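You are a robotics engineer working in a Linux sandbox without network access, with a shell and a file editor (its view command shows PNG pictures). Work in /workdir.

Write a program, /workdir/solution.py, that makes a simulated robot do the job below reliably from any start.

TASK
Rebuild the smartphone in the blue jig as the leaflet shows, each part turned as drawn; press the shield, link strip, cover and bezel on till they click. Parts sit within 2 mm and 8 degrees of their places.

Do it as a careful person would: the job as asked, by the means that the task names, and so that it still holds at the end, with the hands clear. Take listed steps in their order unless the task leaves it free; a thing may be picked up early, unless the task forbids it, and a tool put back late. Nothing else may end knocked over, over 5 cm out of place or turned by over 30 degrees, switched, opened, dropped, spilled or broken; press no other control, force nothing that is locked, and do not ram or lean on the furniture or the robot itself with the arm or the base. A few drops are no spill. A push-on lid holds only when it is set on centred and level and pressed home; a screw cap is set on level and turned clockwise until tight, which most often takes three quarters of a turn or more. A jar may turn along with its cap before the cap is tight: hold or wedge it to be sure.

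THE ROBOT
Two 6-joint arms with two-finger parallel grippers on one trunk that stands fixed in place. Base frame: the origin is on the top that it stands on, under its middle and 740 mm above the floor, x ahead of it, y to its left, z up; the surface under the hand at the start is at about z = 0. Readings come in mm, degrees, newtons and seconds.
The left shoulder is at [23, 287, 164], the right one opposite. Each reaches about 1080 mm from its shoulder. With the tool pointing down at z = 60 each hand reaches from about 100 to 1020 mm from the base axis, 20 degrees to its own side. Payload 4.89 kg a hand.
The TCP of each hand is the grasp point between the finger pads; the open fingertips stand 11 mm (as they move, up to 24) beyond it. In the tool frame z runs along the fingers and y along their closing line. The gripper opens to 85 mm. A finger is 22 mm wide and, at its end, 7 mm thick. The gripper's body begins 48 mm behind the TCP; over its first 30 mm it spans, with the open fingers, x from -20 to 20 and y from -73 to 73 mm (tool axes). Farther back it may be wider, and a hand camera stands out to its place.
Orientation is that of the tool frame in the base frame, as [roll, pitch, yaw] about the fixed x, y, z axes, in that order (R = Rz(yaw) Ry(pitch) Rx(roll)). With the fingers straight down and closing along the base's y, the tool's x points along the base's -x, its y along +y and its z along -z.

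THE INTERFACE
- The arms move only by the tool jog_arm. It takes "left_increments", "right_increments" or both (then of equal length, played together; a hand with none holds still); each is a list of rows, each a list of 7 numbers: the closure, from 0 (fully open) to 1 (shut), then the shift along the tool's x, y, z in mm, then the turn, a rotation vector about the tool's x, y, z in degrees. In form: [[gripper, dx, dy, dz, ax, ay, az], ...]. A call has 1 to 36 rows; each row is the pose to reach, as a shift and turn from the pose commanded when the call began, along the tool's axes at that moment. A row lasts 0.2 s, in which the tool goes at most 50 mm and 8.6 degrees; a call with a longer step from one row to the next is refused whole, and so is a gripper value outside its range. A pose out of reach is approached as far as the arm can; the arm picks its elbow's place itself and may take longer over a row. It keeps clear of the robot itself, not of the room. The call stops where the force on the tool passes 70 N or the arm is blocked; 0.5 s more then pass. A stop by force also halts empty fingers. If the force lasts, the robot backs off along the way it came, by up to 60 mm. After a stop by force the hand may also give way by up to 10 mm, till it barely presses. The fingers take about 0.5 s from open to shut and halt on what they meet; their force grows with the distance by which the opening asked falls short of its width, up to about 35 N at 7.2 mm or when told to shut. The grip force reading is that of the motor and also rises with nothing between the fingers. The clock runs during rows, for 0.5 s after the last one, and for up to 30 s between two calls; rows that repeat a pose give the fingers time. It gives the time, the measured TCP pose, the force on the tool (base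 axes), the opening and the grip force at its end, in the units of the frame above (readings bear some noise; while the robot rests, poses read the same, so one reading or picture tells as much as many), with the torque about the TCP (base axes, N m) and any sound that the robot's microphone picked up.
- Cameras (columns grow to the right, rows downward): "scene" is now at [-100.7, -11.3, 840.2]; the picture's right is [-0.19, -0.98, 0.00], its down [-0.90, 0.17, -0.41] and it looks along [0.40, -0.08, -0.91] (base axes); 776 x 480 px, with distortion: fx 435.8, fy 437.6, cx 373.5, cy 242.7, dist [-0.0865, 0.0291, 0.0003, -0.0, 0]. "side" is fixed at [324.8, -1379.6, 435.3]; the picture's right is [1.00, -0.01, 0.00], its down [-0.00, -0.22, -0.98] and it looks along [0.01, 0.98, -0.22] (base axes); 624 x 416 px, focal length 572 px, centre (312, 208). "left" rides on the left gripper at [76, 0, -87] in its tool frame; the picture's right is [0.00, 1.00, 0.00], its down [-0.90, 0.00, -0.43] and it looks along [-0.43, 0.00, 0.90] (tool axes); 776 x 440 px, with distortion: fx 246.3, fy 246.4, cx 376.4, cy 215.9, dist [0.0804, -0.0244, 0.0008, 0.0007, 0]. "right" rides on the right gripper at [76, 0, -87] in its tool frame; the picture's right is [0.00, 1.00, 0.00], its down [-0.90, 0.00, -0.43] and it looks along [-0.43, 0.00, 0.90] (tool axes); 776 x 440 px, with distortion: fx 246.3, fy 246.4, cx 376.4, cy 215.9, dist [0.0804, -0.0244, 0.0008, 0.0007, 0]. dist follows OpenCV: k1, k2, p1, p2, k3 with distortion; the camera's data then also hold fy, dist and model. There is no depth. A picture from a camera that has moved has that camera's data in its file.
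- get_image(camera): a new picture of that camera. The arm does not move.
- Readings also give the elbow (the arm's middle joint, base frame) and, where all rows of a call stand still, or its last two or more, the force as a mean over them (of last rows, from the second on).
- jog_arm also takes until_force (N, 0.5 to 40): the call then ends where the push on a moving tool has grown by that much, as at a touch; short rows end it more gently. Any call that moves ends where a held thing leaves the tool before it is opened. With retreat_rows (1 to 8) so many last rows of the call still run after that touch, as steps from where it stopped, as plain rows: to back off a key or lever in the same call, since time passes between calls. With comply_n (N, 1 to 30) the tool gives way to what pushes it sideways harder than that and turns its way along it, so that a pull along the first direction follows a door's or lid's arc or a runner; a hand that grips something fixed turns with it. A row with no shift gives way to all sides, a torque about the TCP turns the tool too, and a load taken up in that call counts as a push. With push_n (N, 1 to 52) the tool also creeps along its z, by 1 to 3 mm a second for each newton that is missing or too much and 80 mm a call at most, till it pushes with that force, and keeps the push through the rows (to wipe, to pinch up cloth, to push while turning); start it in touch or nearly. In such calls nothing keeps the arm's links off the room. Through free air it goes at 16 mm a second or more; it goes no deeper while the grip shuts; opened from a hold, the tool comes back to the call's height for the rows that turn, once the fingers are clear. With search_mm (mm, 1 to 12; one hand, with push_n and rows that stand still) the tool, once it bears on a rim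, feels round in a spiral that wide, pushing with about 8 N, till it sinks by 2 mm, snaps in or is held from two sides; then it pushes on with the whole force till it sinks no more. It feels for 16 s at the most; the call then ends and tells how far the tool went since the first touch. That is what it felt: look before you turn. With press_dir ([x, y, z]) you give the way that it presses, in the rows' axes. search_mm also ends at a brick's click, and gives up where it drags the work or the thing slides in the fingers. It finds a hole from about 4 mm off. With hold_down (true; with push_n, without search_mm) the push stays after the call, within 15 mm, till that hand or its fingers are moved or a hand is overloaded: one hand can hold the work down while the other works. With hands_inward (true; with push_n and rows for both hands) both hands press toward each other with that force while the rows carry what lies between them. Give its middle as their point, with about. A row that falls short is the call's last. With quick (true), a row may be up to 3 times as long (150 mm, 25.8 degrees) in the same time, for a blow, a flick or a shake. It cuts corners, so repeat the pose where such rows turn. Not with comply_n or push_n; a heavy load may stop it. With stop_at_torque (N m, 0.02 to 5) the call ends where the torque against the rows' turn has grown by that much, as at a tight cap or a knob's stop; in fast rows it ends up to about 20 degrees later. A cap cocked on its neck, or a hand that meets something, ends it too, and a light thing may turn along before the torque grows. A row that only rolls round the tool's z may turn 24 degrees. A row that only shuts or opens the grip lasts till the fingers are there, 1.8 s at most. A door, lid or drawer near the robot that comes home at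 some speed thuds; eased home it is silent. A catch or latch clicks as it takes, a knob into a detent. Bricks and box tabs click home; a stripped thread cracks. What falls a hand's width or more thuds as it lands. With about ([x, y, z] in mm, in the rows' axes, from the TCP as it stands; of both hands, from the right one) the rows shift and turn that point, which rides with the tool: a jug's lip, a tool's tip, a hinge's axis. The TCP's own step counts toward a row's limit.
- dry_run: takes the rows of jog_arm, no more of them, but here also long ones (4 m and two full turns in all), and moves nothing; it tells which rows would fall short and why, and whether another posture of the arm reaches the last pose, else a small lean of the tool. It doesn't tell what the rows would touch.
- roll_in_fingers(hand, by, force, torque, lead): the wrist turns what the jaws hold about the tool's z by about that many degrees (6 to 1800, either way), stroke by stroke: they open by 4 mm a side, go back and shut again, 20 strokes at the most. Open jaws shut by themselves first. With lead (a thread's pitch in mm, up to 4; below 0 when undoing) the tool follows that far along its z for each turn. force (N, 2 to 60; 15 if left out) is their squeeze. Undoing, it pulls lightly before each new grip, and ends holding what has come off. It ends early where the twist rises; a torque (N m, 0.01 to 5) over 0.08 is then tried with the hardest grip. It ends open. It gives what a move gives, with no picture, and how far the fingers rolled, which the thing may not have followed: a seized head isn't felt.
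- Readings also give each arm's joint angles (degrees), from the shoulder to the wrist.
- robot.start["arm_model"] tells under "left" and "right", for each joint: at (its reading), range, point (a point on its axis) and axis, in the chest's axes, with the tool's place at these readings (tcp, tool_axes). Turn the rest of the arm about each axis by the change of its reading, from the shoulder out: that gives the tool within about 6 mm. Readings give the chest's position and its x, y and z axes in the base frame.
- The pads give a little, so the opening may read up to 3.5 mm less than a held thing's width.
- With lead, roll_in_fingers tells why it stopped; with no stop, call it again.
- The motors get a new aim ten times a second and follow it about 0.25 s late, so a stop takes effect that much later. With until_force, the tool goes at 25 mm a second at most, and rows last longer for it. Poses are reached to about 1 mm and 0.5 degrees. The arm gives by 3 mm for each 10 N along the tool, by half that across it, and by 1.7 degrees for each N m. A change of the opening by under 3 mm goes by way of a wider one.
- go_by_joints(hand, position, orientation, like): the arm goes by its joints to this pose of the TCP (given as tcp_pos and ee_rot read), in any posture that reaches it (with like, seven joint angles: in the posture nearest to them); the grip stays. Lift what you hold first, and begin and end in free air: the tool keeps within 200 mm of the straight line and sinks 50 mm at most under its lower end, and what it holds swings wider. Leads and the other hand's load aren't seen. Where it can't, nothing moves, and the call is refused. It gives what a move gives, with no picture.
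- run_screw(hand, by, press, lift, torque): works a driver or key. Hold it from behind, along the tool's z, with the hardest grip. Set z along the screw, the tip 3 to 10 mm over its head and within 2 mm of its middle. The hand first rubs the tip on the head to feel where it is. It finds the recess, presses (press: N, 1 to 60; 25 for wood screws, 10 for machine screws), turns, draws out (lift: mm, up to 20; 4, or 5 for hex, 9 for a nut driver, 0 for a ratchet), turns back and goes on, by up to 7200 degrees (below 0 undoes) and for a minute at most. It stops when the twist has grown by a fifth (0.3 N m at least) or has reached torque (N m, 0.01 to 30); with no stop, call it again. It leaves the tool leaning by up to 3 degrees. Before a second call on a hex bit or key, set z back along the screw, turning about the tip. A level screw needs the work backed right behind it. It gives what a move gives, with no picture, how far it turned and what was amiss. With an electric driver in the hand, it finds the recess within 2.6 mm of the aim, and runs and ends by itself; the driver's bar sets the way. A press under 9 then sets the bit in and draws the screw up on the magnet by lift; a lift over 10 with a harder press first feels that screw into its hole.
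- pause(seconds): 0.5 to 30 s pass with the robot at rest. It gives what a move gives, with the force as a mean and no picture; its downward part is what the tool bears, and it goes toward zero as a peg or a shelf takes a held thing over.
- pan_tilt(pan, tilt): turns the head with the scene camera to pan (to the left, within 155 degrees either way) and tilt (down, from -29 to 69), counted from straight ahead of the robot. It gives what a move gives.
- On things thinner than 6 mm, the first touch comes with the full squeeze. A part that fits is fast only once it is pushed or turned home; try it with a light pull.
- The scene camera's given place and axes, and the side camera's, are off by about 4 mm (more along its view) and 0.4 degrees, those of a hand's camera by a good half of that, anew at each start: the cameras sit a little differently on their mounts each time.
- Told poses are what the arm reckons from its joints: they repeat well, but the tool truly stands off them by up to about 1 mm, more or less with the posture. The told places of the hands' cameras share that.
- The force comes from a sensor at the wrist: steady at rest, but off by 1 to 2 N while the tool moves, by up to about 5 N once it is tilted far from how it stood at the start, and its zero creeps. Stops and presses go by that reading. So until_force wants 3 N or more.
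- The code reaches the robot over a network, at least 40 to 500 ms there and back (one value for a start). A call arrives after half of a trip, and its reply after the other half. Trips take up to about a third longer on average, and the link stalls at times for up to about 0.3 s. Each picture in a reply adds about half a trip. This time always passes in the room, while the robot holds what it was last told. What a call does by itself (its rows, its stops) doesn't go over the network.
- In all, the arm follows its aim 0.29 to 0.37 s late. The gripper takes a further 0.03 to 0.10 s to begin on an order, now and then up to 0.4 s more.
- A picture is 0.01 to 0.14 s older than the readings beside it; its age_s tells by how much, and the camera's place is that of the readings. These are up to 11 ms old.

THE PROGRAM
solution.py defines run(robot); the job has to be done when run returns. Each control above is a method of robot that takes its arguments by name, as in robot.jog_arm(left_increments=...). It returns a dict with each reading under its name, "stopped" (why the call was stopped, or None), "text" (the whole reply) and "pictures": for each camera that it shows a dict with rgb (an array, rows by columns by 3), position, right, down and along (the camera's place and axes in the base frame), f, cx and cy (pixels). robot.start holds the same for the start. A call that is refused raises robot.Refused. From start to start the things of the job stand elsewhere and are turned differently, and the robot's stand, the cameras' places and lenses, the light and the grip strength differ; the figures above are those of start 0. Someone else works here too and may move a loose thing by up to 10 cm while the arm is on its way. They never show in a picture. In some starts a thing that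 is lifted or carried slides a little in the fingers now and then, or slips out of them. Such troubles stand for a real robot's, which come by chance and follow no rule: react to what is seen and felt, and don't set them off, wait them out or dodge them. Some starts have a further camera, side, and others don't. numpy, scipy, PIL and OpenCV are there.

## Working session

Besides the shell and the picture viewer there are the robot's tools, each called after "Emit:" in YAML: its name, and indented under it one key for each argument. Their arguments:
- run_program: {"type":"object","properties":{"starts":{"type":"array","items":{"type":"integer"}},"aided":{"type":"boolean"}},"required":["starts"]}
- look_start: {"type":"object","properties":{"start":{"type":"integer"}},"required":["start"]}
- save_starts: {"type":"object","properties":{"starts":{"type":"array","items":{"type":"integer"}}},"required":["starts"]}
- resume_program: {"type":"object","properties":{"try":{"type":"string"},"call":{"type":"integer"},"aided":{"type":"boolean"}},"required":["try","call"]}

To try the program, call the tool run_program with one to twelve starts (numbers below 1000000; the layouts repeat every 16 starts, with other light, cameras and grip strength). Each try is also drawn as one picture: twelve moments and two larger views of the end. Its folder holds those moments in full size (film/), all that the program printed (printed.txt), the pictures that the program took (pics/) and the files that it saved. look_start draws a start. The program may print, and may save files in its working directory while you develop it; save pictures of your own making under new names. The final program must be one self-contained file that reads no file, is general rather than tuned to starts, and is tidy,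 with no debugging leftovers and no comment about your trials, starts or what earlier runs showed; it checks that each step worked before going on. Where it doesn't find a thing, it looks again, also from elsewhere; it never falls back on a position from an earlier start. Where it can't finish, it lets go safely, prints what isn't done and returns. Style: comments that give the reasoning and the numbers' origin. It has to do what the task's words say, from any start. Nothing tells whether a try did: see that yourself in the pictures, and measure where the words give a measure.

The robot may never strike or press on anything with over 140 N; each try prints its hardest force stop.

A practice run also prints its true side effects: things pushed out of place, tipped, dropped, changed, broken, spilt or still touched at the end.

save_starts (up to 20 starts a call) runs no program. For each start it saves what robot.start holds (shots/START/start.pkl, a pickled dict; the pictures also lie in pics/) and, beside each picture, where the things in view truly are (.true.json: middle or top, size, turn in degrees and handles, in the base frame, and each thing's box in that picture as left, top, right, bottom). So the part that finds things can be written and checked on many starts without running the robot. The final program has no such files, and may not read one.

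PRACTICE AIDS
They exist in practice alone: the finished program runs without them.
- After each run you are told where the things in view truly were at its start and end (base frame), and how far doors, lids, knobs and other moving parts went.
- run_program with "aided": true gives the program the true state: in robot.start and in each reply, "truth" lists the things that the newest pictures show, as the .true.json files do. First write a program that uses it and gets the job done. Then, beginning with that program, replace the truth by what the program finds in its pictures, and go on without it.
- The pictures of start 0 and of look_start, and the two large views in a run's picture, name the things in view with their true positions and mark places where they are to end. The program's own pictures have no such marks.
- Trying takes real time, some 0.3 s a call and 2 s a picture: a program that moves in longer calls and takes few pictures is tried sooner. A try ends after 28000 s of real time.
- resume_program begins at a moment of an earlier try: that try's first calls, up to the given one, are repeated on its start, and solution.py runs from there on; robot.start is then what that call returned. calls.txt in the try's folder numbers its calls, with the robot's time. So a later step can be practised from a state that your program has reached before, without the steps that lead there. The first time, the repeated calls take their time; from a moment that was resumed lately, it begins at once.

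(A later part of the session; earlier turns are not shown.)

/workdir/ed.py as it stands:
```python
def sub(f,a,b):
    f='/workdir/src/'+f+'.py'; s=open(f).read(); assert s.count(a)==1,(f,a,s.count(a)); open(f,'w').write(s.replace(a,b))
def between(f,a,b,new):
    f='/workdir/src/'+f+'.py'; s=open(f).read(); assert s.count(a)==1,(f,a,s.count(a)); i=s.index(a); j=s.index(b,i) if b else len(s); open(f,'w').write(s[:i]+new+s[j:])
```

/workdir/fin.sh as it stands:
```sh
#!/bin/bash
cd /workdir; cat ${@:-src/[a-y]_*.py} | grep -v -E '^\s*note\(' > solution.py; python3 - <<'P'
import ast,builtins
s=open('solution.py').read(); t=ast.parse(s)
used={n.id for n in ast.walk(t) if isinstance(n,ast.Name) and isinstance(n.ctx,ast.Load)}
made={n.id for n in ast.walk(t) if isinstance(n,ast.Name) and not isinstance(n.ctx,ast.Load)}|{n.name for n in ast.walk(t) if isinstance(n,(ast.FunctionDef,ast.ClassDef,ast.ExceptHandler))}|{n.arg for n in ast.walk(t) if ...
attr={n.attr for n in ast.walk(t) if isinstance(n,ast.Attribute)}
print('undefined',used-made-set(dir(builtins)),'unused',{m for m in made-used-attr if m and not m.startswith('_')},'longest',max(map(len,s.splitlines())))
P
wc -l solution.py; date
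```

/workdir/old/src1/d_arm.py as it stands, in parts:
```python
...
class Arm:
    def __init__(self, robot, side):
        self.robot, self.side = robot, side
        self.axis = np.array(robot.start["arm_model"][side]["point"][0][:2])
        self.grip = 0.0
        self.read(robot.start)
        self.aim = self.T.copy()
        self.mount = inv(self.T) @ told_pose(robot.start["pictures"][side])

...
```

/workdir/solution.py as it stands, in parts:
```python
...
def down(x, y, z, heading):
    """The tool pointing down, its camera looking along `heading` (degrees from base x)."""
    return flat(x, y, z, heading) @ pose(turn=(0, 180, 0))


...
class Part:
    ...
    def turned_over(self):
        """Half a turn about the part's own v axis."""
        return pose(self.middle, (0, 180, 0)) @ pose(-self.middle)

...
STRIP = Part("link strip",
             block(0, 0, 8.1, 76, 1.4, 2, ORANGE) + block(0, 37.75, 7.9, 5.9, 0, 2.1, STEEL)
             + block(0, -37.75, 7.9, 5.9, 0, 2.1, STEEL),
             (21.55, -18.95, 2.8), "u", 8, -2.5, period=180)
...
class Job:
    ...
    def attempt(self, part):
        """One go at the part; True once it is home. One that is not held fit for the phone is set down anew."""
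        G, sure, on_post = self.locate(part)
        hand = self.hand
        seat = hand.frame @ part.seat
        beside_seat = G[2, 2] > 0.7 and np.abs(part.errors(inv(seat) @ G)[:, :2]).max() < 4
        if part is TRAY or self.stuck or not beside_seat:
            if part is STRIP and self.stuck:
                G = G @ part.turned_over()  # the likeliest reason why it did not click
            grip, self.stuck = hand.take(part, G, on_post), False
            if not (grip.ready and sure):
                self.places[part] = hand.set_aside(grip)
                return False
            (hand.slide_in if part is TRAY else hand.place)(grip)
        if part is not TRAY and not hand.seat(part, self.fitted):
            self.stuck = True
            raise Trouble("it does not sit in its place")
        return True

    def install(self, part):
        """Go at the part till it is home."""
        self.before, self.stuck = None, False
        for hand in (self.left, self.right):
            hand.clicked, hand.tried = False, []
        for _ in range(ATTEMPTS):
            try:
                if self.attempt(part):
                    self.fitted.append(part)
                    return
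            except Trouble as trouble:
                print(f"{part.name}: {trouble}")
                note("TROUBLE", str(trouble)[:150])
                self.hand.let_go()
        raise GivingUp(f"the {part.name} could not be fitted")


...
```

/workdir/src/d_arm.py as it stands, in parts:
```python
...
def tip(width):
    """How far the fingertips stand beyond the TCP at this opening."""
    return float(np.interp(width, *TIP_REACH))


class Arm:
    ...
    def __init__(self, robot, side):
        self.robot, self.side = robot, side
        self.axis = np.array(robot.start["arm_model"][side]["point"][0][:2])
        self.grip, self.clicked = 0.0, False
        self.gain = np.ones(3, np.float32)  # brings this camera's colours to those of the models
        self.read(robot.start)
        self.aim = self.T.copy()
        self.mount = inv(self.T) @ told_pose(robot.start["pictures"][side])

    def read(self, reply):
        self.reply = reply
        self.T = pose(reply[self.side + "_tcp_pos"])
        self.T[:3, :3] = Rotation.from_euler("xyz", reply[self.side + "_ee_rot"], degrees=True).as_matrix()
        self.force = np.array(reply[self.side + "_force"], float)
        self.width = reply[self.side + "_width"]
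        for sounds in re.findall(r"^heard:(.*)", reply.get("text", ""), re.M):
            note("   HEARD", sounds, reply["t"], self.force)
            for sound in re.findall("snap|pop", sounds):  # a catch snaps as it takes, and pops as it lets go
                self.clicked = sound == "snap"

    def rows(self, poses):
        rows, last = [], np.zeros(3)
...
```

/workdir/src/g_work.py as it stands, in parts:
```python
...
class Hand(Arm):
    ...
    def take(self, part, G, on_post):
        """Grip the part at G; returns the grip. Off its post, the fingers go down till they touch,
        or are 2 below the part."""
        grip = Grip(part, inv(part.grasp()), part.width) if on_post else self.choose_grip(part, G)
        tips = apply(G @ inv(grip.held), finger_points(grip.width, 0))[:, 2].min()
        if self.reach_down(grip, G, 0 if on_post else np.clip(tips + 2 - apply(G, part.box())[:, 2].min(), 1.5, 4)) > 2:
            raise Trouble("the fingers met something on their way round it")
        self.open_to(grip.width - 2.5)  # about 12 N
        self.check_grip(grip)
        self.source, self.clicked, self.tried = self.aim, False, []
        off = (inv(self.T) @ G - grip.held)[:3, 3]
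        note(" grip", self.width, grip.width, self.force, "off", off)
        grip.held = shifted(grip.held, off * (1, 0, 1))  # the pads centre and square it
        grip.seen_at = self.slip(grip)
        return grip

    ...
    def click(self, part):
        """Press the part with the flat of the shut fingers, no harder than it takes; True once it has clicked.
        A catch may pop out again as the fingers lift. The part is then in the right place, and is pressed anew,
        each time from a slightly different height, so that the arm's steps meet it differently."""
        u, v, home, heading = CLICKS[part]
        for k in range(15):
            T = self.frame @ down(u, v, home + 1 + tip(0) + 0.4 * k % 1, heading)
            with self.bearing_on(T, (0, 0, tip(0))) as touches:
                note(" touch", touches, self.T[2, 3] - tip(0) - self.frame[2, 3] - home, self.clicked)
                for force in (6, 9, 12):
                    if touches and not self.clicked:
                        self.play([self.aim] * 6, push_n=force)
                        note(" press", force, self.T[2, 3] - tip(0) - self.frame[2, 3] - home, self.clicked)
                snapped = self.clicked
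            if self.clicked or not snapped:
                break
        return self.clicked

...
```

```bash
cd /workdir && python3 - <<'P'
from ed import *
sub('d_arm','''        self.grip, self.clicked = 0.0, False
''','''        self.grip = 0.0
        self.clicked, self.snaps = False, 0  # whether the present part's catch holds, and how often it has snapped
''')
sub('d_arm','''                self.clicked = sound == "snap"
''','''                self.clicked = sound == "snap"
                self.snaps += self.clicked
''')
sub('g_work','self.source, self.clicked, self.tried = self.aim, False, []','self.source, self.clicked, self.snaps, self.tried = self.aim, False, 0, []')
sub('g_work','''        for k in range(15):
            T = self.frame @ down(u, v, home + 1 + tip(0) + 0.4 * k % 1, heading)
''','''        for k in range(20):
            T, snaps = self.frame @ down(u, v, home + 1 + tip(0) + 0.4 * k % 1, heading), self.snaps
''')
sub('g_work','''                snapped = self.clicked
            if self.clicked or not snapped:
''','''            if self.clicked or self.snaps == snaps:
''')
sub('h_job','hand.clicked, hand.tried = False, []','hand.clicked, hand.snaps, hand.tried = False, 0, []')
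sub('h_job','''            if part is STRIP and self.stuck:
                G = G @ part.turned_over()  # the likeliest reason why it did not click''','''            if part is STRIP and self.stuck and not hand.snaps:
                G = G @ part.turned_over()  # the likeliest reason why it never snapped''')
P
sed -n 28,60p src/d_arm.py; grep -n "def click" -A18 src/g_work.py; ./fin.sh; cp solution.py old/final_c.py; cp -r src old/src9; python3 -c "import solution"; grep -n "def click" -A16 solution.py
```

```text
    """How far the fingertips stand beyond the TCP at this opening."""
    return float(np.interp(width, *TIP_REACH))


class Arm:
    """One arm: T is the tool's measured pose, `aim` the commanded one, from which the rows count."""

    def __init__(self, robot, side):
        self.robot, self.side = robot, side
        self.axis = np.array(robot.start["arm_model"][side]["point"][0][:2])
        self.grip = 0.0
        self.clicked, self.snaps = False, 0  # whether the present part's catch holds, and how often it has snapped
        self.gain = np.ones(3, np.float32)  # brings this camera's colours to those of the models
        self.read(robot.start)
        self.aim = self.T.copy()
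        self.mount = inv(self.T) @ told_pose(robot.start["pictures"][side])

    def read(self, reply):
        self.reply = reply
        self.T = pose(reply[self.side + "_tcp_pos"])
        self.T[:3, :3] = Rotation.from_euler("xyz", reply[self.side + "_ee_rot"], degrees=True).as_matrix()
        self.force = np.array(reply[self.side + "_force"], float)
        self.width = reply[self.side + "_width"]
        for sounds in re.findall(r"^heard:(.*)", reply.get("text", ""), re.M):
            note("   HEARD", sounds, reply["t"], self.force)
            for sound in re.findall("snap|pop", sounds):  # a catch snaps as it takes, and pops as it lets go
                self.clicked = sound == "snap"
                self.snaps += self.clicked

    def rows(self, poses):
        rows, last = [], np.zeros(3)
        for S in inv(self.aim) @ np.array(poses):
            turn = turn_of(S)
343:    def click(self, part):
344-        """Press the part with the flat of the shut fingers, no harder than it takes; True once it has clicked.
345-        A catch may pop out again as the fingers lift. The part is then in the right place, and is pressed anew,
346-        each time from a slightly different height, so that the arm's steps meet it differently."""
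347-        u, v, home, heading = CLICKS[part]
348-        for k in range(20):
349-            T, snaps = self.frame @ down(u, v, home + 1 + tip(0) + 0.4 * k % 1, heading), self.snaps
350-            with self.bearing_on(T, (0, 0, tip(0))) as touches:
351-                note(" touch", touches, self.T[2, 3] - tip(0) - self.frame[2, 3] - home, self.clicked)
352-                for force in (6, 9, 12):
353-                    if touches and not self.clicked:
354-                        self.play([self.aim] * 6, push_n=force)
355-                        note(" press", force, self.T[2, 3] - tip(0) - self.frame[2, 3] - home, self.clicked)
356-            if self.clicked or self.snaps == snaps:
357-                break
358-        return self.clicked
359-
360-    def seat(self, part, fitted):
361-        """See that the part which was let go is home, and help it there; True if it is. A part that rides
undefined set() unused {'run'} longest 120
1628 solution.py
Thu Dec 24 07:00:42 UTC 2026
1326:    def click(self, part):
1327-        """Press the part with the flat of the shut fingers, no harder than it takes; True once it has clicked.
1328-        A catch may pop out again as the fingers lift. The part is then in the right place, and is pressed anew,
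1329-        each time from a slightly different height, so that the arm's steps meet it differently."""
1330-        u, v, home, heading = CLICKS[part]
1331-        for k in range(20):
1332-            T, snaps = self.frame @ down(u, v, home + 1 + tip(0) + 0.4 * k % 1, heading), self.snaps
1333-            with self.bearing_on(T, (0, 0, tip(0))) as touches:
1334-                for force in (6, 9, 12):
1335-                    if touches and not self.clicked:
1336-                        self.play([self.aim] * 6, push_n=force)
1337-            if self.clicked or self.snaps == snaps:
1338-                break
1339-        return self.clicked
1340-
1341-    def seat(self, part, fitted):
1342-        """See that the part which was let go is home, and help it there; True if it is. A part that rides
```

Emit:
run_program:
  starts: [424,425,426,427,428,429,430,431,432,433,434,435]
  aided: false

```text
start 424: the program ran to its end; ended at 922 s after 590 calls; force stops 0; side effects: none; picture: runs/050_start424/film.png
truly, at the start (base frame, mm): large camera middle [326.0, 237.0, 16.0], turned -62.0 degrees; small camera middle [256.0, 207.0, 16.0], turned -67.0 degrees; selfie camera middle [287.0, 160.0, 15.0], turned -62.0 degrees; flash module middle [309.0, 108.0, 15.0], turned -71.0 degrees; earpiece middle [370.0, 134.0, 15.0], turned -66.0 degrees; vibration motor middle [173.0, -188.0, 15.0], turned -69.0 degrees; loudspeaker middle [124.0, -286.0, 15.0], turned -65.0 degrees; headphone socket middle [123.0, -209.0, 15.0], turned -71.0 degrees; flat battery middle [227.0, -142.0, 15.0], turned -64.0 degrees; charging board middle [62.0, -240.0, 15.0], turned -67.0 degrees; logic board middle [348.0, 186.0, 15.0], turned -63.0 degrees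; sim tray middle [186.0, 106.0, 14.0], turned -67.0 degrees; steel shield middle [252.0, 84.0, 14.0], turned -67.0 degrees; link strip middle [131.0, -151.0, 14.0], turned -68.0 degrees; back cover middle [230.0, -243.0, 15.0], turned -68.0 degrees; camera bezel middle [180.0, 175.0, 15.0], turned -67.0 degrees
truly, at the end (base frame, mm): large camera middle [333.0, -11.0, 26.0], turned -90.0 degrees; small camera middle [317.0, -11.0, 26.0], turned -90.0 degrees; selfie camera middle [335.0, -26.0, 25.0], turned -90.0 degrees; flash module middle [321.0, -26.0, 25.0], turned -90.0 degrees; earpiece middle [335.0, -46.0, 25.0], turned -90.0 degrees; loudspeaker middle [235.0, -31.0, 25.0], turned -90.0 degrees; headphone socket middle [221.0, -9.0, 25.0], turned -90.0 degrees; flat battery middle [266.0, -25.0, 25.0], turned -90.0 degrees; charging board middle [221.0, -37.0, 25.0], turned -90.0 degrees; logic board middle [309.0, -40.0, 25.0], turned -90.0 degrees; sim tray middle [299.0, -10.0, 24.0], turned -90.0 degrees; steel shield middle [302.0, -35.0, 27.0], turned -90.0 degrees; link strip middle [259.0, -52.0, 27.0], turned -89.0 degrees; back cover middle [277.0, -30.0, 28.0], turned -90.0 degrees; camera bezel middle [325.0, -17.0, 31.0], turned -90.0 degrees; smartphone frame middle [277.0, -30.0, 23.0], turned -90.0 degrees
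The phone is rebuilt.

start 425: the program ran to its end; ended at 871 s after 505 calls; force stops 0; side effects: none; picture: runs/050_start425/film.png
truly, at the start (base frame, mm): large camera middle [391.0, 175.0, 16.0], turned -87.0 degrees; small camera middle [315.0, 176.0, 16.0], turned -91.0 degrees; selfie camera middle [324.0, 120.0, 15.0], turned -86.0 degrees; flash module middle [322.0, 64.0, 15.0], turned -95.0 degrees; earpiece middle [388.0, 63.0, 15.0], turned -90.0 degrees; vibration motor middle [190.0, -199.0, 15.0], turned -106.0 degrees; loudspeaker middle [93.0, -248.0, 15.0], turned -102.0 degrees; headphone socket middle [138.0, -186.0, 15.0], turned -108.0 degrees; flat battery middle [262.0, -195.0, 15.0], turned -101.0 degrees; charging board middle [71.0, -174.0, 15.0], turned -104.0 degrees; logic board middle [390.0, 119.0, 15.0], turned -87.0 degrees; sim tray middle [209.0, 113.0, 14.0], turned -91.0 degrees; steel shield middle [261.0, 65.0, 14.0], turned -91.0 degrees; link strip middle [180.0, -145.0, 14.0], turned -105.0 degrees; back cover middle [203.0, -277.0, 15.0], turned -105.0 degrees; camera bezel middle [233.0, 178.0, 15.0], turned -91.0 degrees
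truly, at the end (base frame, mm): large camera middle [332.0, -11.0, 26.0], turned -90.0 degrees; earpiece middle [335.0, -45.0, 25.0], turned -91.0 degrees; vibration motor middle [234.0, -9.0, 25.0], turned -92.0 degrees; loudspeaker middle [234.0, -32.0, 25.0], turned -89.0 degrees; headphone socket middle [221.0, -9.0, 25.0], turned -90.0 degrees; flat battery middle [265.0, -25.0, 25.0], turned -90.0 degrees; charging board middle [220.0, -37.0, 25.0], turned -89.0 degrees; logic board middle [309.0, -40.0, 25.0], turned -90.0 degrees; sim tray middle [299.0, -10.0, 24.0], turned -90.0 degrees; steel shield middle [302.0, -35.0, 27.0], turned -90.0 degrees; link strip middle [258.0, -52.0, 27.0], turned -90.0 degrees; back cover middle [277.0, -30.0, 28.0], turned -90.0 degrees; camera bezel middle [324.0, -18.0, 31.0], turned -90.0 degrees; smartphone frame middle [277.0, -30.0, 23.0], turned -90.0 degrees; parts rest middle [302.0, 120.0, 7.0], turned -91.0 degrees
The phone is rebuilt.

start 426: the program ran to its end; ended at 851 s after 523 calls; force stops 0; side effects: none; picture: runs/050_start426/film.png
truly, at the start (base frame, mm): large camera middle [336.0, 206.0, 16.0], turned -82.0 degrees; small camera middle [260.0, 201.0, 16.0], turned -86.0 degrees; selfie camera middle [274.0, 146.0, 15.0], turned -81.0 degrees; flash module middle [278.0, 90.0, 15.0], turned -90.0 degrees; earpiece middle [344.0, 95.0, 15.0], turned -85.0 degrees; vibration motor middle [355.0, -225.0, 15.0], turned -95.0 degrees; loudspeaker middle [269.0, -293.0, 15.0], turned -90.0 degrees; headphone socket middle [301.0, -222.0, 15.0], turned -97.0 degrees; flat battery middle [424.0, -207.0, 15.0], turned -90.0 degrees; charging board middle [232.0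, -224.0, 15.0], turned -93.0 degrees; logic board middle [340.0, 151.0, 15.0], turned -82.0 degrees; sim tray middle [161.0, 129.0, 14.0], turned -86.0 degrees; steel shield middle [216.0, 86.0, 14.0], turned -86.0 degrees; link strip middle [334.0, -174.0, 14.0], turned -93.0 degrees; back cover middle [382.0, -299.0, 15.0], turned -93.0 degrees; camera bezel middle [178.0, 195.0, 15.0], turned -86.0 degrees
truly, at the end (base frame, mm): large camera middle [383.0, -11.0, 26.0], turned -89.0 degrees; small camera middle [366.0, -11.0, 26.0], turned -91.0 degrees; selfie camera middle [384.0, -26.0, 25.0], turned -90.0 degrees; flash module middle [371.0, -26.0, 25.0], turned -90.0 degrees; earpiece middle [385.0, -45.0, 25.0], turned -90.0 degrees; loudspeaker middle [285.0, -31.0, 25.0], turned -90.0 degrees; flat battery middle [316.0, -25.0, 25.0], turned -90.0 degrees; charging board middle [271.0, -37.0, 25.0], turned -90.0 degrees; logic board middle [359.0, -40.0, 25.0], turned -90.0 degrees; sim tray middle [349.0, -10.0, 24.0], turned -90.0 degrees; steel shield middle [352.0, -35.0, 27.0], turned -90.0 degrees; link strip middle [309.0, -52.0, 27.0], turned -90.0 degrees; back cover middle [327.0, -30.0, 28.0], turned -90.0 degrees; camera bezel middle [375.0, -18.0, 31.0], turned -90.0 degrees; smartphone frame middle [327.0, -30.0, 23.0], turned -90.0 degrees; parts rest middle [252.0, 144.0, 7.0], turned -86.0 degrees
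The phone is rebuilt.

start 427: the program ran to its end; ended at 804 s after 530 calls; force stops 0; side effects: none; picture: runs/050_start427/film.png
truly, at the start (base frame, mm): large camera middle [353.0, 223.0, 16.0], turned -93.0 degrees; small camera middle [278.0, 233.0, 16.0], turned -97.0 degrees; selfie camera middle [280.0, 176.0, 15.0], turned -93.0 degrees; flash module middle [273.0, 121.0, 15.0], turned -102.0 degrees; earpiece middle [339.0, 112.0, 15.0], turned -96.0 degrees; vibration motor middle [255.0, -202.0, 15.0], turned -92.0 degrees; loudspeaker middle [171.0, -273.0, 15.0], turned -88.0 degrees; headphone socket middle [201.0, -201.0, 15.0], turned -94.0 degrees; flat battery middle [323.0, -182.0, 15.0], turned -87.0 degrees; charging board middle [133.0, -206.0, 15.0], turned -91.0 degrees; logic board middle [346.0, 168.0, 15.0], turned -93.0 degrees; sim tray middle [166.0, 182.0, 14.0], turned -97.0 degrees; steel shield middle [212.0, 129.0, 14.0], turned -97.0 degrees; link strip middle [232.0, -152.0, 14.0], turned -91.0 degrees; back cover middle [285.0, -275.0, 15.0], turned -91.0 degrees; camera bezel middle [196.0, 244.0, 15.0], turned -97.0 degrees
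truly, at the end (base frame, mm): large camera middle [332.0, -11.0, 26.0], turned -90.0 degrees; small camera middle [316.0, -11.0, 26.0], turned -90.0 degrees; selfie camera middle [334.0, -26.0, 25.0], turned -90.0 degrees; flash module middle [321.0, -26.0, 25.0], turned -90.0 degrees; earpiece middle [335.0, -45.0, 25.0], turned -90.0 degrees; vibration motor middle [235.0, -9.0, 25.0], turned -93.0 degrees; loudspeaker middle [235.0, -31.0, 25.0], turned -90.0 degrees; headphone socket middle [221.0, -9.0, 25.0], turned -90.0 degrees; flat battery middle [265.0, -25.0, 25.0], turned -90.0 degrees; charging board middle [220.0, -37.0, 25.0], turned -90.0 degrees; logic board middle [309.0, -40.0, 25.0], turned -90.0 degrees; sim tray middle [299.0, -9.0, 24.0], turned -90.0 degrees; steel shield middle [302.0, -35.0, 27.0], turned -89.0 degrees; link strip middle [258.0, -52.0, 27.0], turned -91.0 degrees; back cover middle [277.0, -30.0, 28.0], turned -90.0 degrees; camera bezel middle [325.0, -18.0, 31.0], turned -90.0 degrees
The phone is rebuilt.

start 428: the program ran to its end; ended at 792 s after 520 calls; force stops 0; side effects: none; picture: runs/050_start428/film.png
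truly, at the start (base frame, mm): large camera middle [376.0, 189.0, 16.0], turned -78.0 degrees; small camera middle [301.0, 180.0, 16.0], turned -83.0 degrees; selfie camera middle [318.0, 126.0, 15.0], turned -78.0 degrees; flash module middle [325.0, 70.0, 15.0], turned -87.0 degrees; earpiece middle [390.0, 78.0, 15.0], turned -82.0 degrees; loudspeaker middle [229.0, -314.0, 15.0], turned -69.0 degrees; headphone socket middle [233.0, -237.0, 15.0], turned -76.0 degrees; flat battery middle [343.0, -179.0, 15.0], turned -69.0 degrees; charging board middle [170.0, -263.0, 15.0], turned -72.0 degrees; logic board middle [383.0, 134.0, 15.0], turned -79.0 degrees; sim tray middle [206.0, 102.0, 14.0], turned -83.0 degrees; steel shield middle [263.0, 62.0, 14.0], turned -83.0 degrees; link strip middle [247.0, -180.0, 14.0], turned -72.0 degrees; back cover middle [337.0, -279.0, 15.0], turned -72.0 degrees; camera bezel middle [220.0, 170.0, 15.0], turned -83.0 degrees; smartphone leaflet middle [555.0, -56.0, 133.0], turned -88.0 degrees
truly, at the end (base frame, mm): large camera middle [332.0, -12.0, 26.0], turned -90.0 degrees; small camera middle [317.0, -11.0, 26.0], turned -90.0 degrees; selfie camera middle [335.0, -26.0, 25.0], turned -91.0 degrees; flash module middle [322.0, -26.0, 25.0], turned -90.0 degrees; earpiece middle [335.0, -45.0, 25.0], turned -89.0 degrees; loudspeaker middle [234.0, -31.0, 25.0], turned -90.0 degrees; headphone socket middle [221.0, -9.0, 25.0], turned -92.0 degrees; flat battery middle [266.0, -25.0, 25.0], turned -90.0 degrees; charging board middle [220.0, -37.0, 25.0], turned -90.0 degrees; logic board middle [309.0, -40.0, 25.0], turned -90.0 degrees; sim tray middle [299.0, -10.0, 24.0], turned -90.0 degrees; steel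 shield middle [302.0, -35.0, 27.0], turned -90.0 degrees; link strip middle [258.0, -52.0, 27.0], turned -89.0 degrees; back cover middle [277.0, -30.0, 28.0], turned -90.0 degrees; camera bezel middle [325.0, -17.0, 31.0], turned -90.0 degrees; smartphone frame middle [277.0, -30.0, 23.0], turned -90.0 degrees
The phone is rebuilt.

start 429: the program ran to its end; ended at 1056 s after 648 calls; force stops 0; side effects: none; picture: runs/050_start429/film.png
truly, at the start (base frame, mm): large camera middle [335.0, 176.0, 16.0], turned -78.0 degrees; small camera middle [260.0, 166.0, 16.0], turned -82.0 degrees; selfie camera middle [277.0, 111.0, 15.0], turned -78.0 degrees; flash module middle [285.0, 56.0, 15.0], turned -86.0 degrees; earpiece middle [350.0, 65.0, 15.0], turned -81.0 degrees; loudspeaker middle [207.0, -274.0, 15.0], turned -88.0 degrees; headphone socket middle [237.0, -203.0, 15.0], turned -95.0 degrees; flat battery middle [359.0, -183.0, 15.0], turned -88.0 degrees; charging board middle [168.0, -207.0, 15.0], turned -91.0 degrees; logic board middle [343.0, 120.0, 15.0], turned -78.0 degrees; sim tray middle [165.0, 87.0, 14.0], turned -82.0 degrees; steel shield middle [223.0, 48.0, 14.0], turned -82.0 degrees; link strip middle [268.0, -153.0, 14.0], turned -91.0 degrees; back cover middle [321.0, -277.0, 15.0], turned -91.0 degrees; camera bezel middle [178.0, 155.0, 15.0], turned -82.0 degrees; smartphone leaflet middle [564.0, -139.0, 133.0], turned -73.0 degrees
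truly, at the end (base frame, mm): large camera middle [382.0, -61.0, 26.0], turned -91.0 degrees; small camera middle [366.0, -61.0, 26.0], turned -90.0 degrees; selfie camera middle [384.0, -76.0, 25.0], turned -89.0 degrees; flash module middle [372.0, -76.0, 25.0], turned -90.0 degrees; earpiece middle [385.0, -95.0, 25.0], turned -89.0 degrees; loudspeaker middle [284.0, -81.0, 25.0], turned -90.0 degrees; headphone socket middle [271.0, -59.0, 25.0], turned -90.0 degrees; flat battery middle [315.0, -75.0, 25.0], turned -90.0 degrees; charging board middle [270.0, -87.0, 25.0], turned -90.0 degrees; logic board middle [359.0, -90.0, 25.0], turned -90.0 degrees; sim tray middle [349.0, -59.0, 24.0], turned -90.0 degrees; steel shield middle [352.0, -85.0, 27.0], turned -89.0 degrees; link strip middle [308.0, -102.0, 27.0], turned -90.0 degrees; back cover middle [327.0, -80.0, 28.0], turned -90.0 degrees; camera bezel middle [374.0, -67.0, 31.0], turned -90.0 degrees; parts rest middle [256.0, 108.0, 7.0], turned -82.0 degrees
logic board: the left hand was stopped: stopped in row 11 (left hand): the held thing left the tool; the commanded pose is now the measured one
camera bezel: the left hand was stopped: stopped in row 13 (left hand): the held thing left the tool; the commanded pose is now the measured one
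The phone is rebuilt.

start 430: the program ran to its end; ended at 782 s after 527 calls; force stops 0; side effects: none; picture: runs/050_start430/film.png
truly, at the start (base frame, mm): large camera middle [384.0, 166.0, 16.0], turned -91.0 degrees; small camera middle [309.0, 173.0, 16.0], turned -96.0 degrees; selfie camera middle [313.0, 117.0, 15.0], turned -91.0 degrees; flash module middle [307.0, 61.0, 15.0], turned -100.0 degrees; earpiece middle [373.0, 54.0, 15.0], turned -95.0 degrees; vibration motor middle [304.0, -209.0, 15.0], turned -99.0 degrees; loudspeaker middle [213.0, -269.0, 15.0], turned -95.0 degrees; headphone socket middle [251.0, -201.0, 15.0], turned -101.0 degrees; flat battery middle [375.0, -196.0, 15.0], turned -94.0 degrees; charging board middle [183.0, -198.0, 15.0], turned -97.0 degrees; logic board middle [379.0, 110.0, 15.0], turned -92.0 degrees; sim tray middle [199.0, 119.0, 14.0], turned -96.0 degrees; steel shield middle [246.0, 67.0, 14.0], turned -96.0 degrees; link strip middle [287.0, -156.0, 14.0], turned -98.0 degrees; back cover middle [326.0, -284.0, 15.0], turned -98.0 degrees; camera bezel middle [227.0, 182.0, 15.0], turned -96.0 degrees
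truly, at the end (base frame, mm): large camera middle [332.0, -11.0, 26.0], turned -90.0 degrees; small camera middle [316.0, -11.0, 26.0], turned -90.0 degrees; selfie camera middle [335.0, -26.0, 25.0], turned -90.0 degrees; flash module middle [322.0, -26.0, 25.0], turned -89.0 degrees; earpiece middle [335.0, -45.0, 25.0], turned -90.0 degrees; loudspeaker middle [235.0, -31.0, 25.0], turned -90.0 degrees; flat battery middle [266.0, -25.0, 25.0], turned -90.0 degrees; charging board middle [220.0, -37.0, 25.0], turned -90.0 degrees; logic board middle [309.0, -40.0, 25.0], turned -90.0 degrees; sim tray middle [299.0, -10.0, 24.0], turned -90.0 degrees; steel shield middle [302.0, -35.0, 27.0], turned -90.0 degrees; link strip middle [259.0, -52.0, 27.0], turned -90.0 degrees; back cover middle [277.0, -30.0, 28.0], turned -90.0 degrees; camera bezel middle [325.0, -18.0, 31.0], turned -90.0 degrees; smartphone frame middle [277.0, -30.0, 23.0], turned -90.0 degrees; parts rest middle [291.0, 119.0, 7.0], turned -96.0 degrees
The phone is rebuilt.

start 431: the program ran to its end; ended at 1005 s after 637 calls; force stops 0; side effects: none; picture: runs/050_start431/film.png
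truly, at the start (base frame, mm): large camera middle [384.0, 200.0, 16.0], turned -101.0 degrees; small camera middle [310.0, 220.0, 16.0], turned -105.0 degrees; selfie camera middle [305.0, 164.0, 15.0], turned -101.0 degrees; flash module middle [291.0, 110.0, 15.0], turned -109.0 degrees; earpiece middle [354.0, 92.0, 15.0], turned -104.0 degrees; loudspeaker middle [176.0, -278.0, 15.0], turned -79.0 degrees; headphone socket middle [194.0, -203.0, 15.0], turned -86.0 degrees; flat battery middle [312.0, -165.0, 15.0], turned -79.0 degrees; charging board middle [128.0, -218.0, 15.0], turned -82.0 degrees; logic board middle [369.0, 146.0, 15.0], turned -101.0 degrees; sim tray middle [193.0, 185.0, 14.0], turned -105.0 degrees; steel shield middle [231.0, 126.0, 14.0], turned -105.0 degrees; link strip middle [217.0, -150.0, 14.0], turned -82.0 degrees; back cover middle [289.0, -263.0, 15.0], turned -82.0 degrees; camera bezel middle [231.0, 242.0, 15.0], turned -105.0 degrees; smartphone leaflet middle [561.0, -33.0, 133.0], turned -91.0 degrees
truly, at the end (base frame, mm): large camera middle [333.0, -11.0, 26.0], turned -89.0 degrees; small camera middle [317.0, -11.0, 26.0], turned -90.0 degrees; selfie camera middle [335.0, -26.0, 25.0], turned -90.0 degrees; flash module middle [322.0, -26.0, 25.0], turned -90.0 degrees; earpiece middle [336.0, -45.0, 25.0], turned -89.0 degrees; loudspeaker middle [235.0, -31.0, 25.0], turned -90.0 degrees; headphone socket middle [221.0, -9.0, 25.0], turned -90.0 degrees; flat battery middle [266.0, -25.0, 25.0], turned -90.0 degrees; charging board middle [221.0, -37.0, 25.0], turned -90.0 degrees; logic board middle [309.0, -40.0, 25.0], turned -90.0 degrees; sim tray middle [299.0, -10.0, 24.0], turned -90.0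 degrees; steel shield middle [302.0, -35.0, 27.0], turned -90.0 degrees; link strip middle [259.0, -52.0, 27.0], turned -90.0 degrees; back cover middle [277.0, -30.0, 28.0], turned -90.0 degrees; camera bezel middle [325.0, -18.0, 31.0], turned -90.0 degrees; smartphone frame middle [277.0, -30.0, 23.0], turned -90.0 degrees
The phone is rebuilt.

start 432: the program ran to its end; ended at 969 s after 590 calls; force stops 0; side effects: none; picture: runs/050_start432/film.png
truly, at the start (base frame, mm): large camera middle [285.0, 204.0, 16.0], turned -56.0 degrees; small camera middle [219.0, 167.0, 16.0], turned -60.0 degrees; selfie camera middle [255.0, 123.0, 15.0], turned -56.0 degrees; flash module middle [283.0, 74.0, 15.0], turned -65.0 degrees; earpiece middle [340.0, 107.0, 15.0], turned -59.0 degrees; vibration motor middle [306.0, -273.0, 15.0], turned -86.0 degrees; loudspeaker middle [231.0, -352.0, 15.0], turned -82.0 degrees; flat battery middle [372.0, -245.0, 15.0], turned -81.0 degrees; charging board middle [185.0, -291.0, 15.0], turned -84.0 degrees; logic board middle [313.0, 155.0, 15.0], turned -56.0 degrees; sim tray middle [161.0, 58.0, 14.0], turned -60.0 degrees; steel shield middle [229.0, 43.0, 14.0], turned -60.0 degrees; link strip middle [278.0, -226.0, 14.0], turned -85.0 degrees; back cover middle [345.0, -342.0, 15.0], turned -85.0 degrees; camera bezel middle [148.0, 126.0, 15.0], turned -60.0 degrees; yellow phone middle [509.0, 295.0, 31.0], turned -90.0 degrees
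truly, at the end (base frame, mm): large camera middle [383.0, -61.0, 26.0], turned -90.0 degrees; small camera middle [367.0, -61.0, 26.0], turned -90.0 degrees; selfie camera middle [385.0, -76.0, 25.0], turned -89.0 degrees; flash module middle [371.0, -76.0, 25.0], turned -90.0 degrees; earpiece middle [385.0, -95.0, 25.0], turned -90.0 degrees; loudspeaker middle [285.0, -81.0, 25.0], turned -91.0 degrees; flat battery middle [316.0, -75.0, 25.0], turned -90.0 degrees; charging board middle [270.0, -87.0, 25.0], turned -90.0 degrees; logic board middle [359.0, -90.0, 25.0], turned -90.0 degrees; sim tray middle [349.0, -59.0, 24.0], turned -90.0 degrees; steel shield middle [352.0, -85.0, 27.0], turned -90.0 degrees; link strip middle [309.0, -102.0, 27.0], turned -90.0 degrees; back cover middle [327.0, -81.0, 28.0], turned -90.0 degrees; camera bezel middle [375.0, -68.0, 31.0], turned -90.0 degrees; parts rest middle [236.0, 112.0, 7.0], turned -60.0 degrees; smartphone frame middle [327.0, -80.0, 23.0], turned -90.0 degrees
battery: the left hand was stopped: stopped in row 7 (left hand): the held thing left the tool; the commanded pose is now the measured one
SIM tray: it does not go into its slot
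The phone is rebuilt.

start 433: the program ran to its end; ended at 879 s after 529 calls; force stops 0; side effects: none; picture: runs/050_start433/film.png
truly, at the start (base frame, mm): large camera middle [373.0, 182.0, 16.0], turned -89.0 degrees; small camera middle [297.0, 186.0, 16.0], turned -93.0 degrees; selfie camera middle [304.0, 130.0, 15.0], turned -88.0 degrees; flash module middle [301.0, 74.0, 15.0], turned -97.0 degrees; earpiece middle [366.0, 70.0, 15.0], turned -92.0 degrees; vibration motor middle [304.0, -237.0, 15.0], turned -114.0 degrees; loudspeaker middle [201.0, -271.0, 15.0], turned -110.0 degrees; headphone socket middle [255.0, -216.0, 15.0], turned -116.0 degrees; flat battery middle [376.0, -243.0, 15.0], turned -109.0 degrees; charging board middle [190.0, -195.0, 15.0], turned -113.0 degrees; logic board middle [369.0, 126.0, 15.0], turned -89.0 degrees; sim tray middle [189.0, 127.0, 14.0], turned -93.0 degrees; steel shield middle [239.0, 77.0, 14.0], turned -93.0 degrees; link strip middle [302.0, -182.0, 14.0], turned -113.0 degrees; back cover middle [306.0, -316.0, 15.0], turned -113.0 degrees; camera bezel middle [215.0, 191.0, 15.0], turned -93.0 degrees
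truly, at the end (base frame, mm): large camera middle [332.0, -11.0, 26.0], turned -89.0 degrees; earpiece middle [334.0, -46.0, 25.0], turned -90.0 degrees; vibration motor middle [234.0, -9.0, 25.0], turned -94.0 degrees; loudspeaker middle [234.0, -31.0, 25.0], turned -90.0 degrees; headphone socket middle [220.0, -9.0, 25.0], turned -90.0 degrees; flat battery middle [265.0, -25.0, 25.0], turned -90.0 degrees; charging board middle [220.0, -37.0, 25.0], turned -90.0 degrees; logic board middle [308.0, -40.0, 25.0], turned -90.0 degrees; sim tray middle [298.0, -10.0, 24.0], turned -90.0 degrees; steel shield middle [301.0, -35.0, 27.0], turned -90.0 degrees; link strip middle [258.0, -52.0, 27.0], turned -90.0 degrees; back cover middle [277.0, -30.0, 28.0], turned -90.0 degrees; camera bezel middle [324.0, -18.0, 31.0], turned -90.0 degrees; smartphone frame middle [277.0, -30.0, 23.0], turned -90.0 degrees; parts rest middle [282.0, 131.0, 7.0], turned -93.0 degrees; smartphone leaflet middle [572.0, -22.0, 133.0], turned -91.0 degrees
The phone is rebuilt.

start 434: the program ran to its end; ended at 933 s after 509 calls; force stops 0; side effects: none; picture: runs/050_start434/film.png
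truly, at the start (base frame, mm): large camera middle [287.0, 188.0, 16.0], turned -86.0 degrees; small camera middle [211.0, 188.0, 16.0], turned -90.0 degrees; selfie camera middle [221.0, 132.0, 15.0], turned -85.0 degrees; flash module middle [221.0, 76.0, 15.0], turned -94.0 degrees; earpiece middle [287.0, 76.0, 15.0], turned -89.0 degrees; loudspeaker middle [144.0, -293.0, 15.0], turned -74.0 degrees; headphone socket middle [155.0, -217.0, 15.0], turned -81.0 degrees; flat battery middle [269.0, -169.0, 15.0], turned -74.0 degrees; charging board middle [90.0, -238.0, 15.0], turned -77.0 degrees; logic board middle [287.0, 132.0, 15.0], turned -86.0 degrees; sim tray middle [107.0, 123.0, 14.0], turned -90.0 degrees; steel shield middle [159.0, 76.0, 14.0], turned -90.0 degrees; link strip middle [173.0, -162.0, 14.0], turned -77.0 degrees; back cover middle [255.0, -268.0, 15.0], turned -77.0 degrees; camera bezel middle [129.0, 188.0, 15.0], turned -90.0 degrees; yellow phone middle [459.0, 345.0, 31.0], turned -90.0 degrees
truly, at the end (base frame, mm): large camera middle [333.0, -11.0, 26.0], turned -89.0 degrees; small camera middle [317.0, -11.0, 26.0], turned -90.0 degrees; selfie camera middle [335.0, -26.0, 25.0], turned -90.0 degrees; flash module middle [322.0, -26.0, 25.0], turned -90.0 degrees; earpiece middle [335.0, -45.0, 25.0], turned -89.0 degrees; loudspeaker middle [234.0, -32.0, 25.0], turned -90.0 degrees; headphone socket middle [221.0, -9.0, 25.0], turned -90.0 degrees; flat battery middle [266.0, -25.0, 25.0], turned -90.0 degrees; charging board middle [221.0, -37.0, 25.0], turned -90.0 degrees; logic board middle [309.0, -40.0, 25.0], turned -90.0 degrees; sim tray middle [299.0, -10.0, 24.0], turned -90.0 degrees; steel shield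 middle [302.0, -35.0, 27.0], turned -90.0 degrees; link strip middle [259.0, -52.0, 27.0], turned -90.0 degrees; back cover middle [277.0, -30.0, 28.0], turned -90.0 degrees; camera bezel middle [325.0, -17.0, 31.0], turned -89.0 degrees; smartphone leaflet middle [506.0, -52.0, 133.0], turned -89.0 degrees
The phone is rebuilt.

start 435: the program ran to its end; ended at 910 s after 571 calls; force stops 0; side effects: none; picture: runs/050_start435/film.png
truly, at the start (base frame, mm): large camera middle [346.0, 138.0, 16.0], turned -99.0 degrees; small camera middle [272.0, 155.0, 16.0], turned -103.0 degrees; selfie camera middle [269.0, 99.0, 15.0], turned -98.0 degrees; flash module middle [256.0, 44.0, 15.0], turned -107.0 degrees; earpiece middle [320.0, 29.0, 15.0], turned -102.0 degrees; vibration motor middle [299.0, -267.0, 15.0], turned -99.0 degrees; loudspeaker middle [208.0, -327.0, 15.0], turned -95.0 degrees; headphone socket middle [246.0, -260.0, 15.0], turned -101.0 degrees; flat battery middle [370.0, -255.0, 15.0], turned -94.0 degrees; charging board middle [177.0, -256.0, 15.0], turned -98.0 degrees; logic board middle [333.0, 84.0, 15.0], turned -99.0 degrees; sim tray middle [156.0, 115.0, 14.0], turned -103.0 degrees; steel shield middle [196.0, 58.0, 14.0], turned -103.0 degrees; link strip middle [282.0, -214.0, 14.0], turned -98.0 degrees; back cover middle [321.0, -343.0, 15.0], turned -98.0 degrees; camera bezel middle [192.0, 174.0, 15.0], turned -103.0 degrees
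truly, at the end (base frame, mm): large camera middle [383.0, -61.0, 26.0], turned -90.0 degrees; small camera middle [367.0, -61.0, 26.0], turned -91.0 degrees; selfie camera middle [385.0, -76.0, 25.0], turned -90.0 degrees; flash module middle [372.0, -76.0, 25.0], turned -90.0 degrees; earpiece middle [385.0, -95.0, 25.0], turned -90.0 degrees; loudspeaker middle [284.0, -82.0, 25.0], turned -90.0 degrees; headphone socket middle [271.0, -59.0, 25.0], turned -90.0 degrees; flat battery middle [316.0, -75.0, 25.0], turned -90.0 degrees; charging board middle [271.0, -87.0, 25.0], turned -90.0 degrees; logic board middle [359.0, -90.0, 25.0], turned -90.0 degrees; sim tray middle [349.0, -60.0, 24.0], turned -90.0 degrees; steel shield middle [352.0, -85.0, 27.0], turned 91.0 degrees; link strip middle [309.0, -102.0, 27.0], turned -90.0 degrees; back cover middle [327.0, -80.0, 28.0], turned -90.0 degrees; camera bezel middle [375.0, -68.0, 31.0], turned -90.0 degrees; parts rest middle [247.0, 103.0, 7.0], turned -103.0 degrees
steel shield: the left hand was stopped: stopped in row 10 (left hand): the held thing left the tool; the commanded pose is now the measured one
steel shield: the left hand was stopped: stopped in row 4 (left hand): the held thing left the tool; the commanded pose is now the measured one
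steel shield: it is not in the fingers
The phone is rebuilt.
```

```bash
cd /workdir && grep -n "SHIELD\|STRIP" src/*.py | head -40; grep -n "shield" -B3 -A14 src/e_parts.py; grep -n "def shows_vents" -A28 src/*.py; ls runs/050_start435 runs/050_start435/film; ls runs/050_start435/pics | wc -l; cmp solution.py old/final_c.py && echo same
```

```text
src/e_parts.py:125:STRIP = Part("link strip",
src/e_parts.py:130:SHIELD = Part("steel shield",
src/e_parts.py:147:PARTS = [CHARGING, LOGIC, SMALL, LARGE, EARPIECE, SELFIE, FLASH, SOCKET, MOTOR, SPEAKER, BATTERY, SHIELD, STRIP,
src/e_parts.py:151:CLICKS = {SHIELD: (4.55, 24.75, 5.4, 0), STRIP: (23.3, -19, 5.2, 90), COVER: (0, 0, 7.1, 0),
src/f_lying.py:28:    points = apply(G, np.dstack([np.array(VENTS)[:, None] + around, np.full((len(VENTS), len(around)), SHIELD.hi[2])]))
src/g_work.py:146:        if part in (STRIP, SHIELD) and H[2, 2] < 0:  # their two sides look alike
src/g_work.py:149:        if part is SHIELD and fallen and H[2, 2] > 0.7 and not shows_vents(views, H):
src/g_work.py:302:        off = inv(seat) @ refine(views, part.faces, seat, [2, 2, 2, 4, 4 * (part is not STRIP), 4], inner=True,
src/h_job.py:190:            if part is STRIP and self.stuck and not hand.snaps:
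src/z_flip.py:9:    flips = {SHIELD.name} | {p.name for p in RNG.choice([p for p in PARTS if p not in (SHIELD, COVER)], 4, replace=False)}
127-             + block(0, -37.75, 7.9, 5.9, 0, 2.1, STEEL),
128-             (21.55, -18.95, 2.8), "u", 8, -2.5, period=180)
129-VENTS = list(product((-7, 0, 7), (-4.95, 4.95)))
130:SHIELD = Part("steel shield",
131-              block(0, 0, 20, 16, 0.95, 1, 0.65 * np.array(STEEL))[:1]  # its hollow, seen from below only
132-              + block(0, 0, 22, 18, 1, 2.3, STEEL) + dots(2.35, BLACK, 0.8, *VENTS),
133-              (4.55, 24.75, 3), "u", 22, -0.7, period=180)
134-COVER = Part("back cover", block(0, 0, 59.7, 131.8, 0, 3.6, TEAL, 3) + prints(3.8, GREY, 25.2, 27.7, (-12.8, 47.3)),
135-             (0, 0, 3.45), "u", 60, 0.2)
136-BEZEL = Part("camera bezel",
137-             block(0, 0, 29.8, 32.4, 2, 3.4, BLACK, 2) + dots(4.05, STEEL, 11.85, (-6.55, 7.7))
138-             + dots(4.05, LENS, 10.1, (-6.55, 7.7)) + dots(4.05, STEEL, 10.2, (-6.55, -8.25))
139-             + dots(4.05, LENS, 8.5, (-6.55, -8.25)) + prints(4.05, YELLOW, 4.2, 13.1, (8.35, -3.3)),
140-             (-12.8, 47.3, 6.6), "u", 30, 0.5)
141-TRAY = Part("SIM tray",
142-            block(0.4, 0, 21, 14.4, 0, 1.4, GREY) + prints(1.7, GOLD, 12.4, 8.85, (1.85, 0))
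143-            + block(-9.9, 0, 1.7, 16.1, -0.5, 2.3, RED),
144-            (-21, 22.1, 0.2), "v", 16.4, -1.0, (-13, 0))
src/f_lying.py:24:def shows_vents(views, G):
src/f_lying.py-25-    """Whether the shield at G shows its vents, which are all that tells its top from its underside.
src/f_lying.py-26-    Glare may drown half of them; the others are a third darker than the steel 2 away all round."""
src/f_lying.py-27-    around = np.array(list(product(np.linspace(-2, 2, 9), repeat=2)))
src/f_lying.py-28-    points = apply(G, np.dstack([np.array(VENTS)[:, None] + around, np.full((len(VENTS), len(around)), SHIELD.hi[2])]))
src/f_lying.py-29-    greys = np.vstack([view.colours(points)[0].mean(2) for view in views]) + 1
src/f_lying.py-30-    depths = 1 - greys.min(1) / greys[:, np.abs(around).max(1) == 2].min(1)
src/f_lying.py-31-    note(" vents", np.quantile(depths, 0.75))
src/f_lying.py-32-    return np.quantile(depths, 0.75) > 0.1
src/f_lying.py-33-
src/f_lying.py-34-
src/f_lying.py-35-class Search:
src/f_lying.py-36-    """The search for a part that lies anyhow within so far of G, in views of which the last is from
src/f_lying.py-37-    straight above. `bodies` is what it may lie on or under; `change` tells where it has come, if known."""
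src/f_lying.py-38-
src/f_lying.py-39-    def __init__(self, part, G, within, views, bodies, change):
src/f_lying.py-40-        self.part, self.middle, self.within, self.views, self.change = part, G[:2, 3], within, views, change
src/f_lying.py-41-        self.bodies = [body for body in bodies if inside(body[:, :2], G[None, :2, 3]) > -within - part.radius - 15]
src/f_lying.py-42-        self.heights = np.array([(body[:, 2].min(), body[:, 2].max()) for body in self.bodies])
src/f_lying.py-43-        self.grid = np.stack(np.meshgrid(*np.linspace(part.lo, part.hi, 7).T), -1).reshape(-1, 3)
src/f_lying.py-44-
src/f_lying.py-45-    def setting(self, G):
src/f_lying.py-46-        """The views and the bodies that count for a part at G: the phone, or a part on its post, may hang over it."""
src/f_lying.py-47-        top = apply(G, self.part.box())[:, 2].max()
src/f_lying.py-48-        over = [body for body, high in zip(self.bodies, self.heights[:, 1] > top + 3) if high]
src/f_lying.py-49-        under = [body for body, low in zip(self.bodies, self.heights[:, 0] < top - 0.5) if low]
src/f_lying.py-50-        return [view.without(over) for view in self.views], under
src/f_lying.py-51-
src/f_lying.py-52-    def gap(self, G):
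runs/050_start435:
calls.txt
film
film.png
pics
printed.txt
solution.py

runs/050_start435/film:
00_0s.png
01_41s.png
02_65s.png
03_119s.png
04_174s.png
05_220s.png
06_305s.png
07_386s.png
08_534s.png
09_735s.png
10_815s.png
11_910s.png
312
same
```

View /workdir/runs/050_start435/film.png

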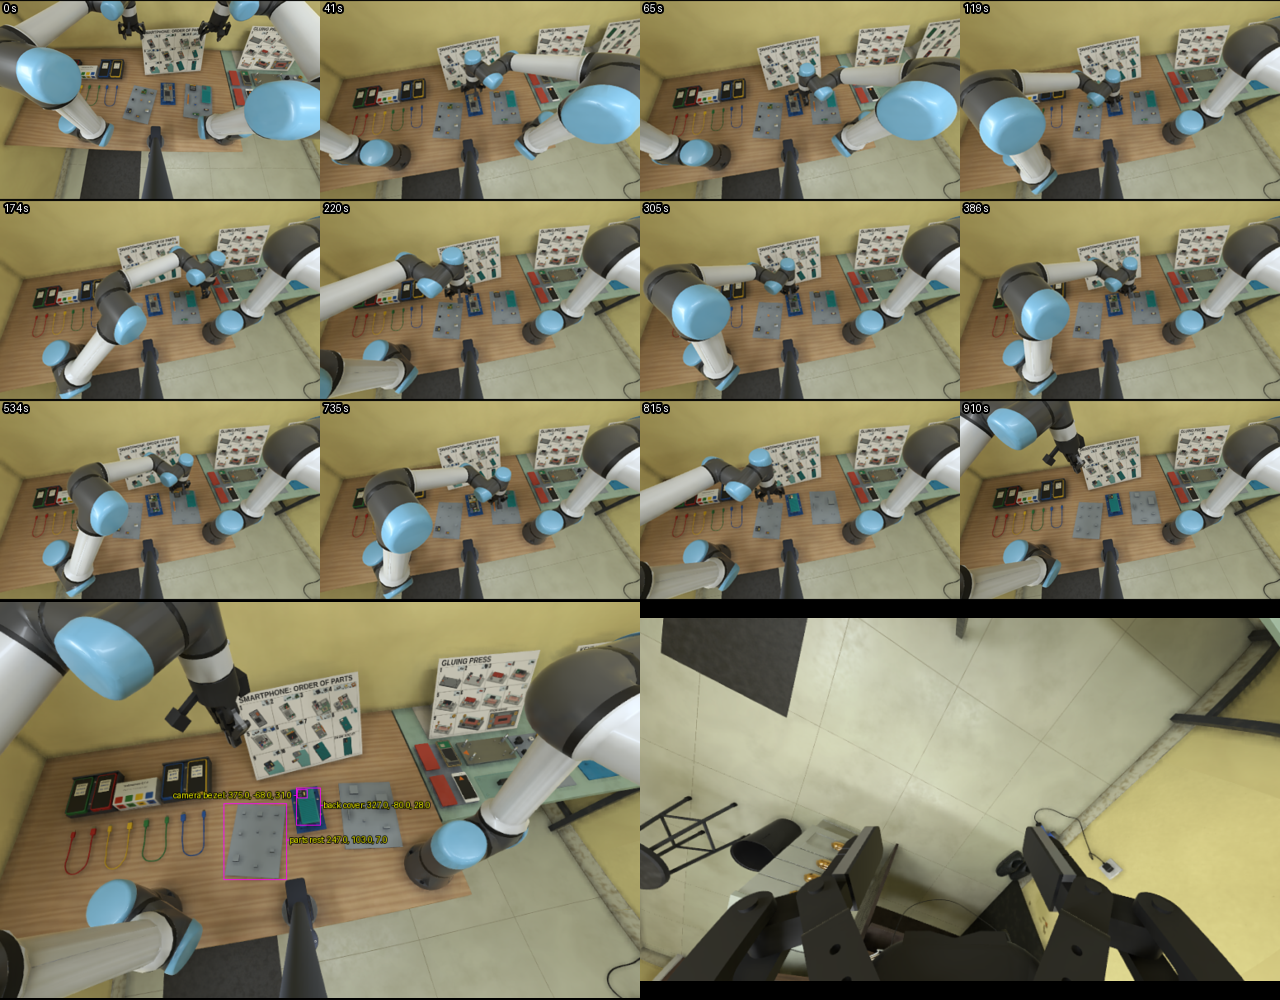

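```bash
cd /workdir && ls runs/050_start435/pics | tail -60 | grep png | tr '\n' ' '; echo; ls runs/050_start433/pics | grep png | tail -30 | tr '\n' ' '; echo; cat runs/050_start435/pics/$(ls runs/050_start435/pics | grep json | tail -5 | head -1); echo; tail -5 runs/050_start435/calls.txt | cut -c1-250; grep -c "" runs/050_start435/calls.txt; grep -h -o "heard.*" runs/050_start435/calls.txt | head
```

```text
483_left.png 491_left.png 493_left.png 502_left.png 505_left.png 508_left.png 512_left.png 514_left.png 520_left.png 522_left.png 531_left.png 534_left.png 536_left.png 541_left.png 543_left.png 551_left.png 553_left.png 564_left.png 567_left.png 569_left.png 573_left.png 575_left.png 581_left.png 583_left.png 592_left.png 596_left.png 598_left.png 602_left.png 604_left.png 617_left.png 
420_left.png 432_left.png 434_left.png 443_left.png 446_left.png 448_left.png 452_left.png 455_left.png 462_left.png 464_left.png 473_left.png 476_left.png 478_left.png 483_left.png 485_left.png 493_left.png 495_left.png 504_left.png 508_left.png 510_left.png 514_left.png 516_left.png 524_left.png 526_left.png 536_left.png 539_left.png 541_left.png 545_left.png 547_left.png 573_left.png 
{"position": [161.2, 127.8, 159.5], "right": [0.9738, -0.2275, -0.002], "down": [-0.2044, -0.8785, 0.4318], "along": [-0.1, -0.4201, -0.902], "f": 246.3, "cx": 376.4, "cy": 215.9, "fy": 246.4, "dist": [0.0804, -0.0244, 0.0008, 0.0007, 0], "model": "radial", "age_s": 0.04}
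567 901.8 s get_image
568 903.5 s jog_arm
569 904.7 s jog_arm
570 905.6 s go_by_joints
571 909.8 s jog_arm
571
```

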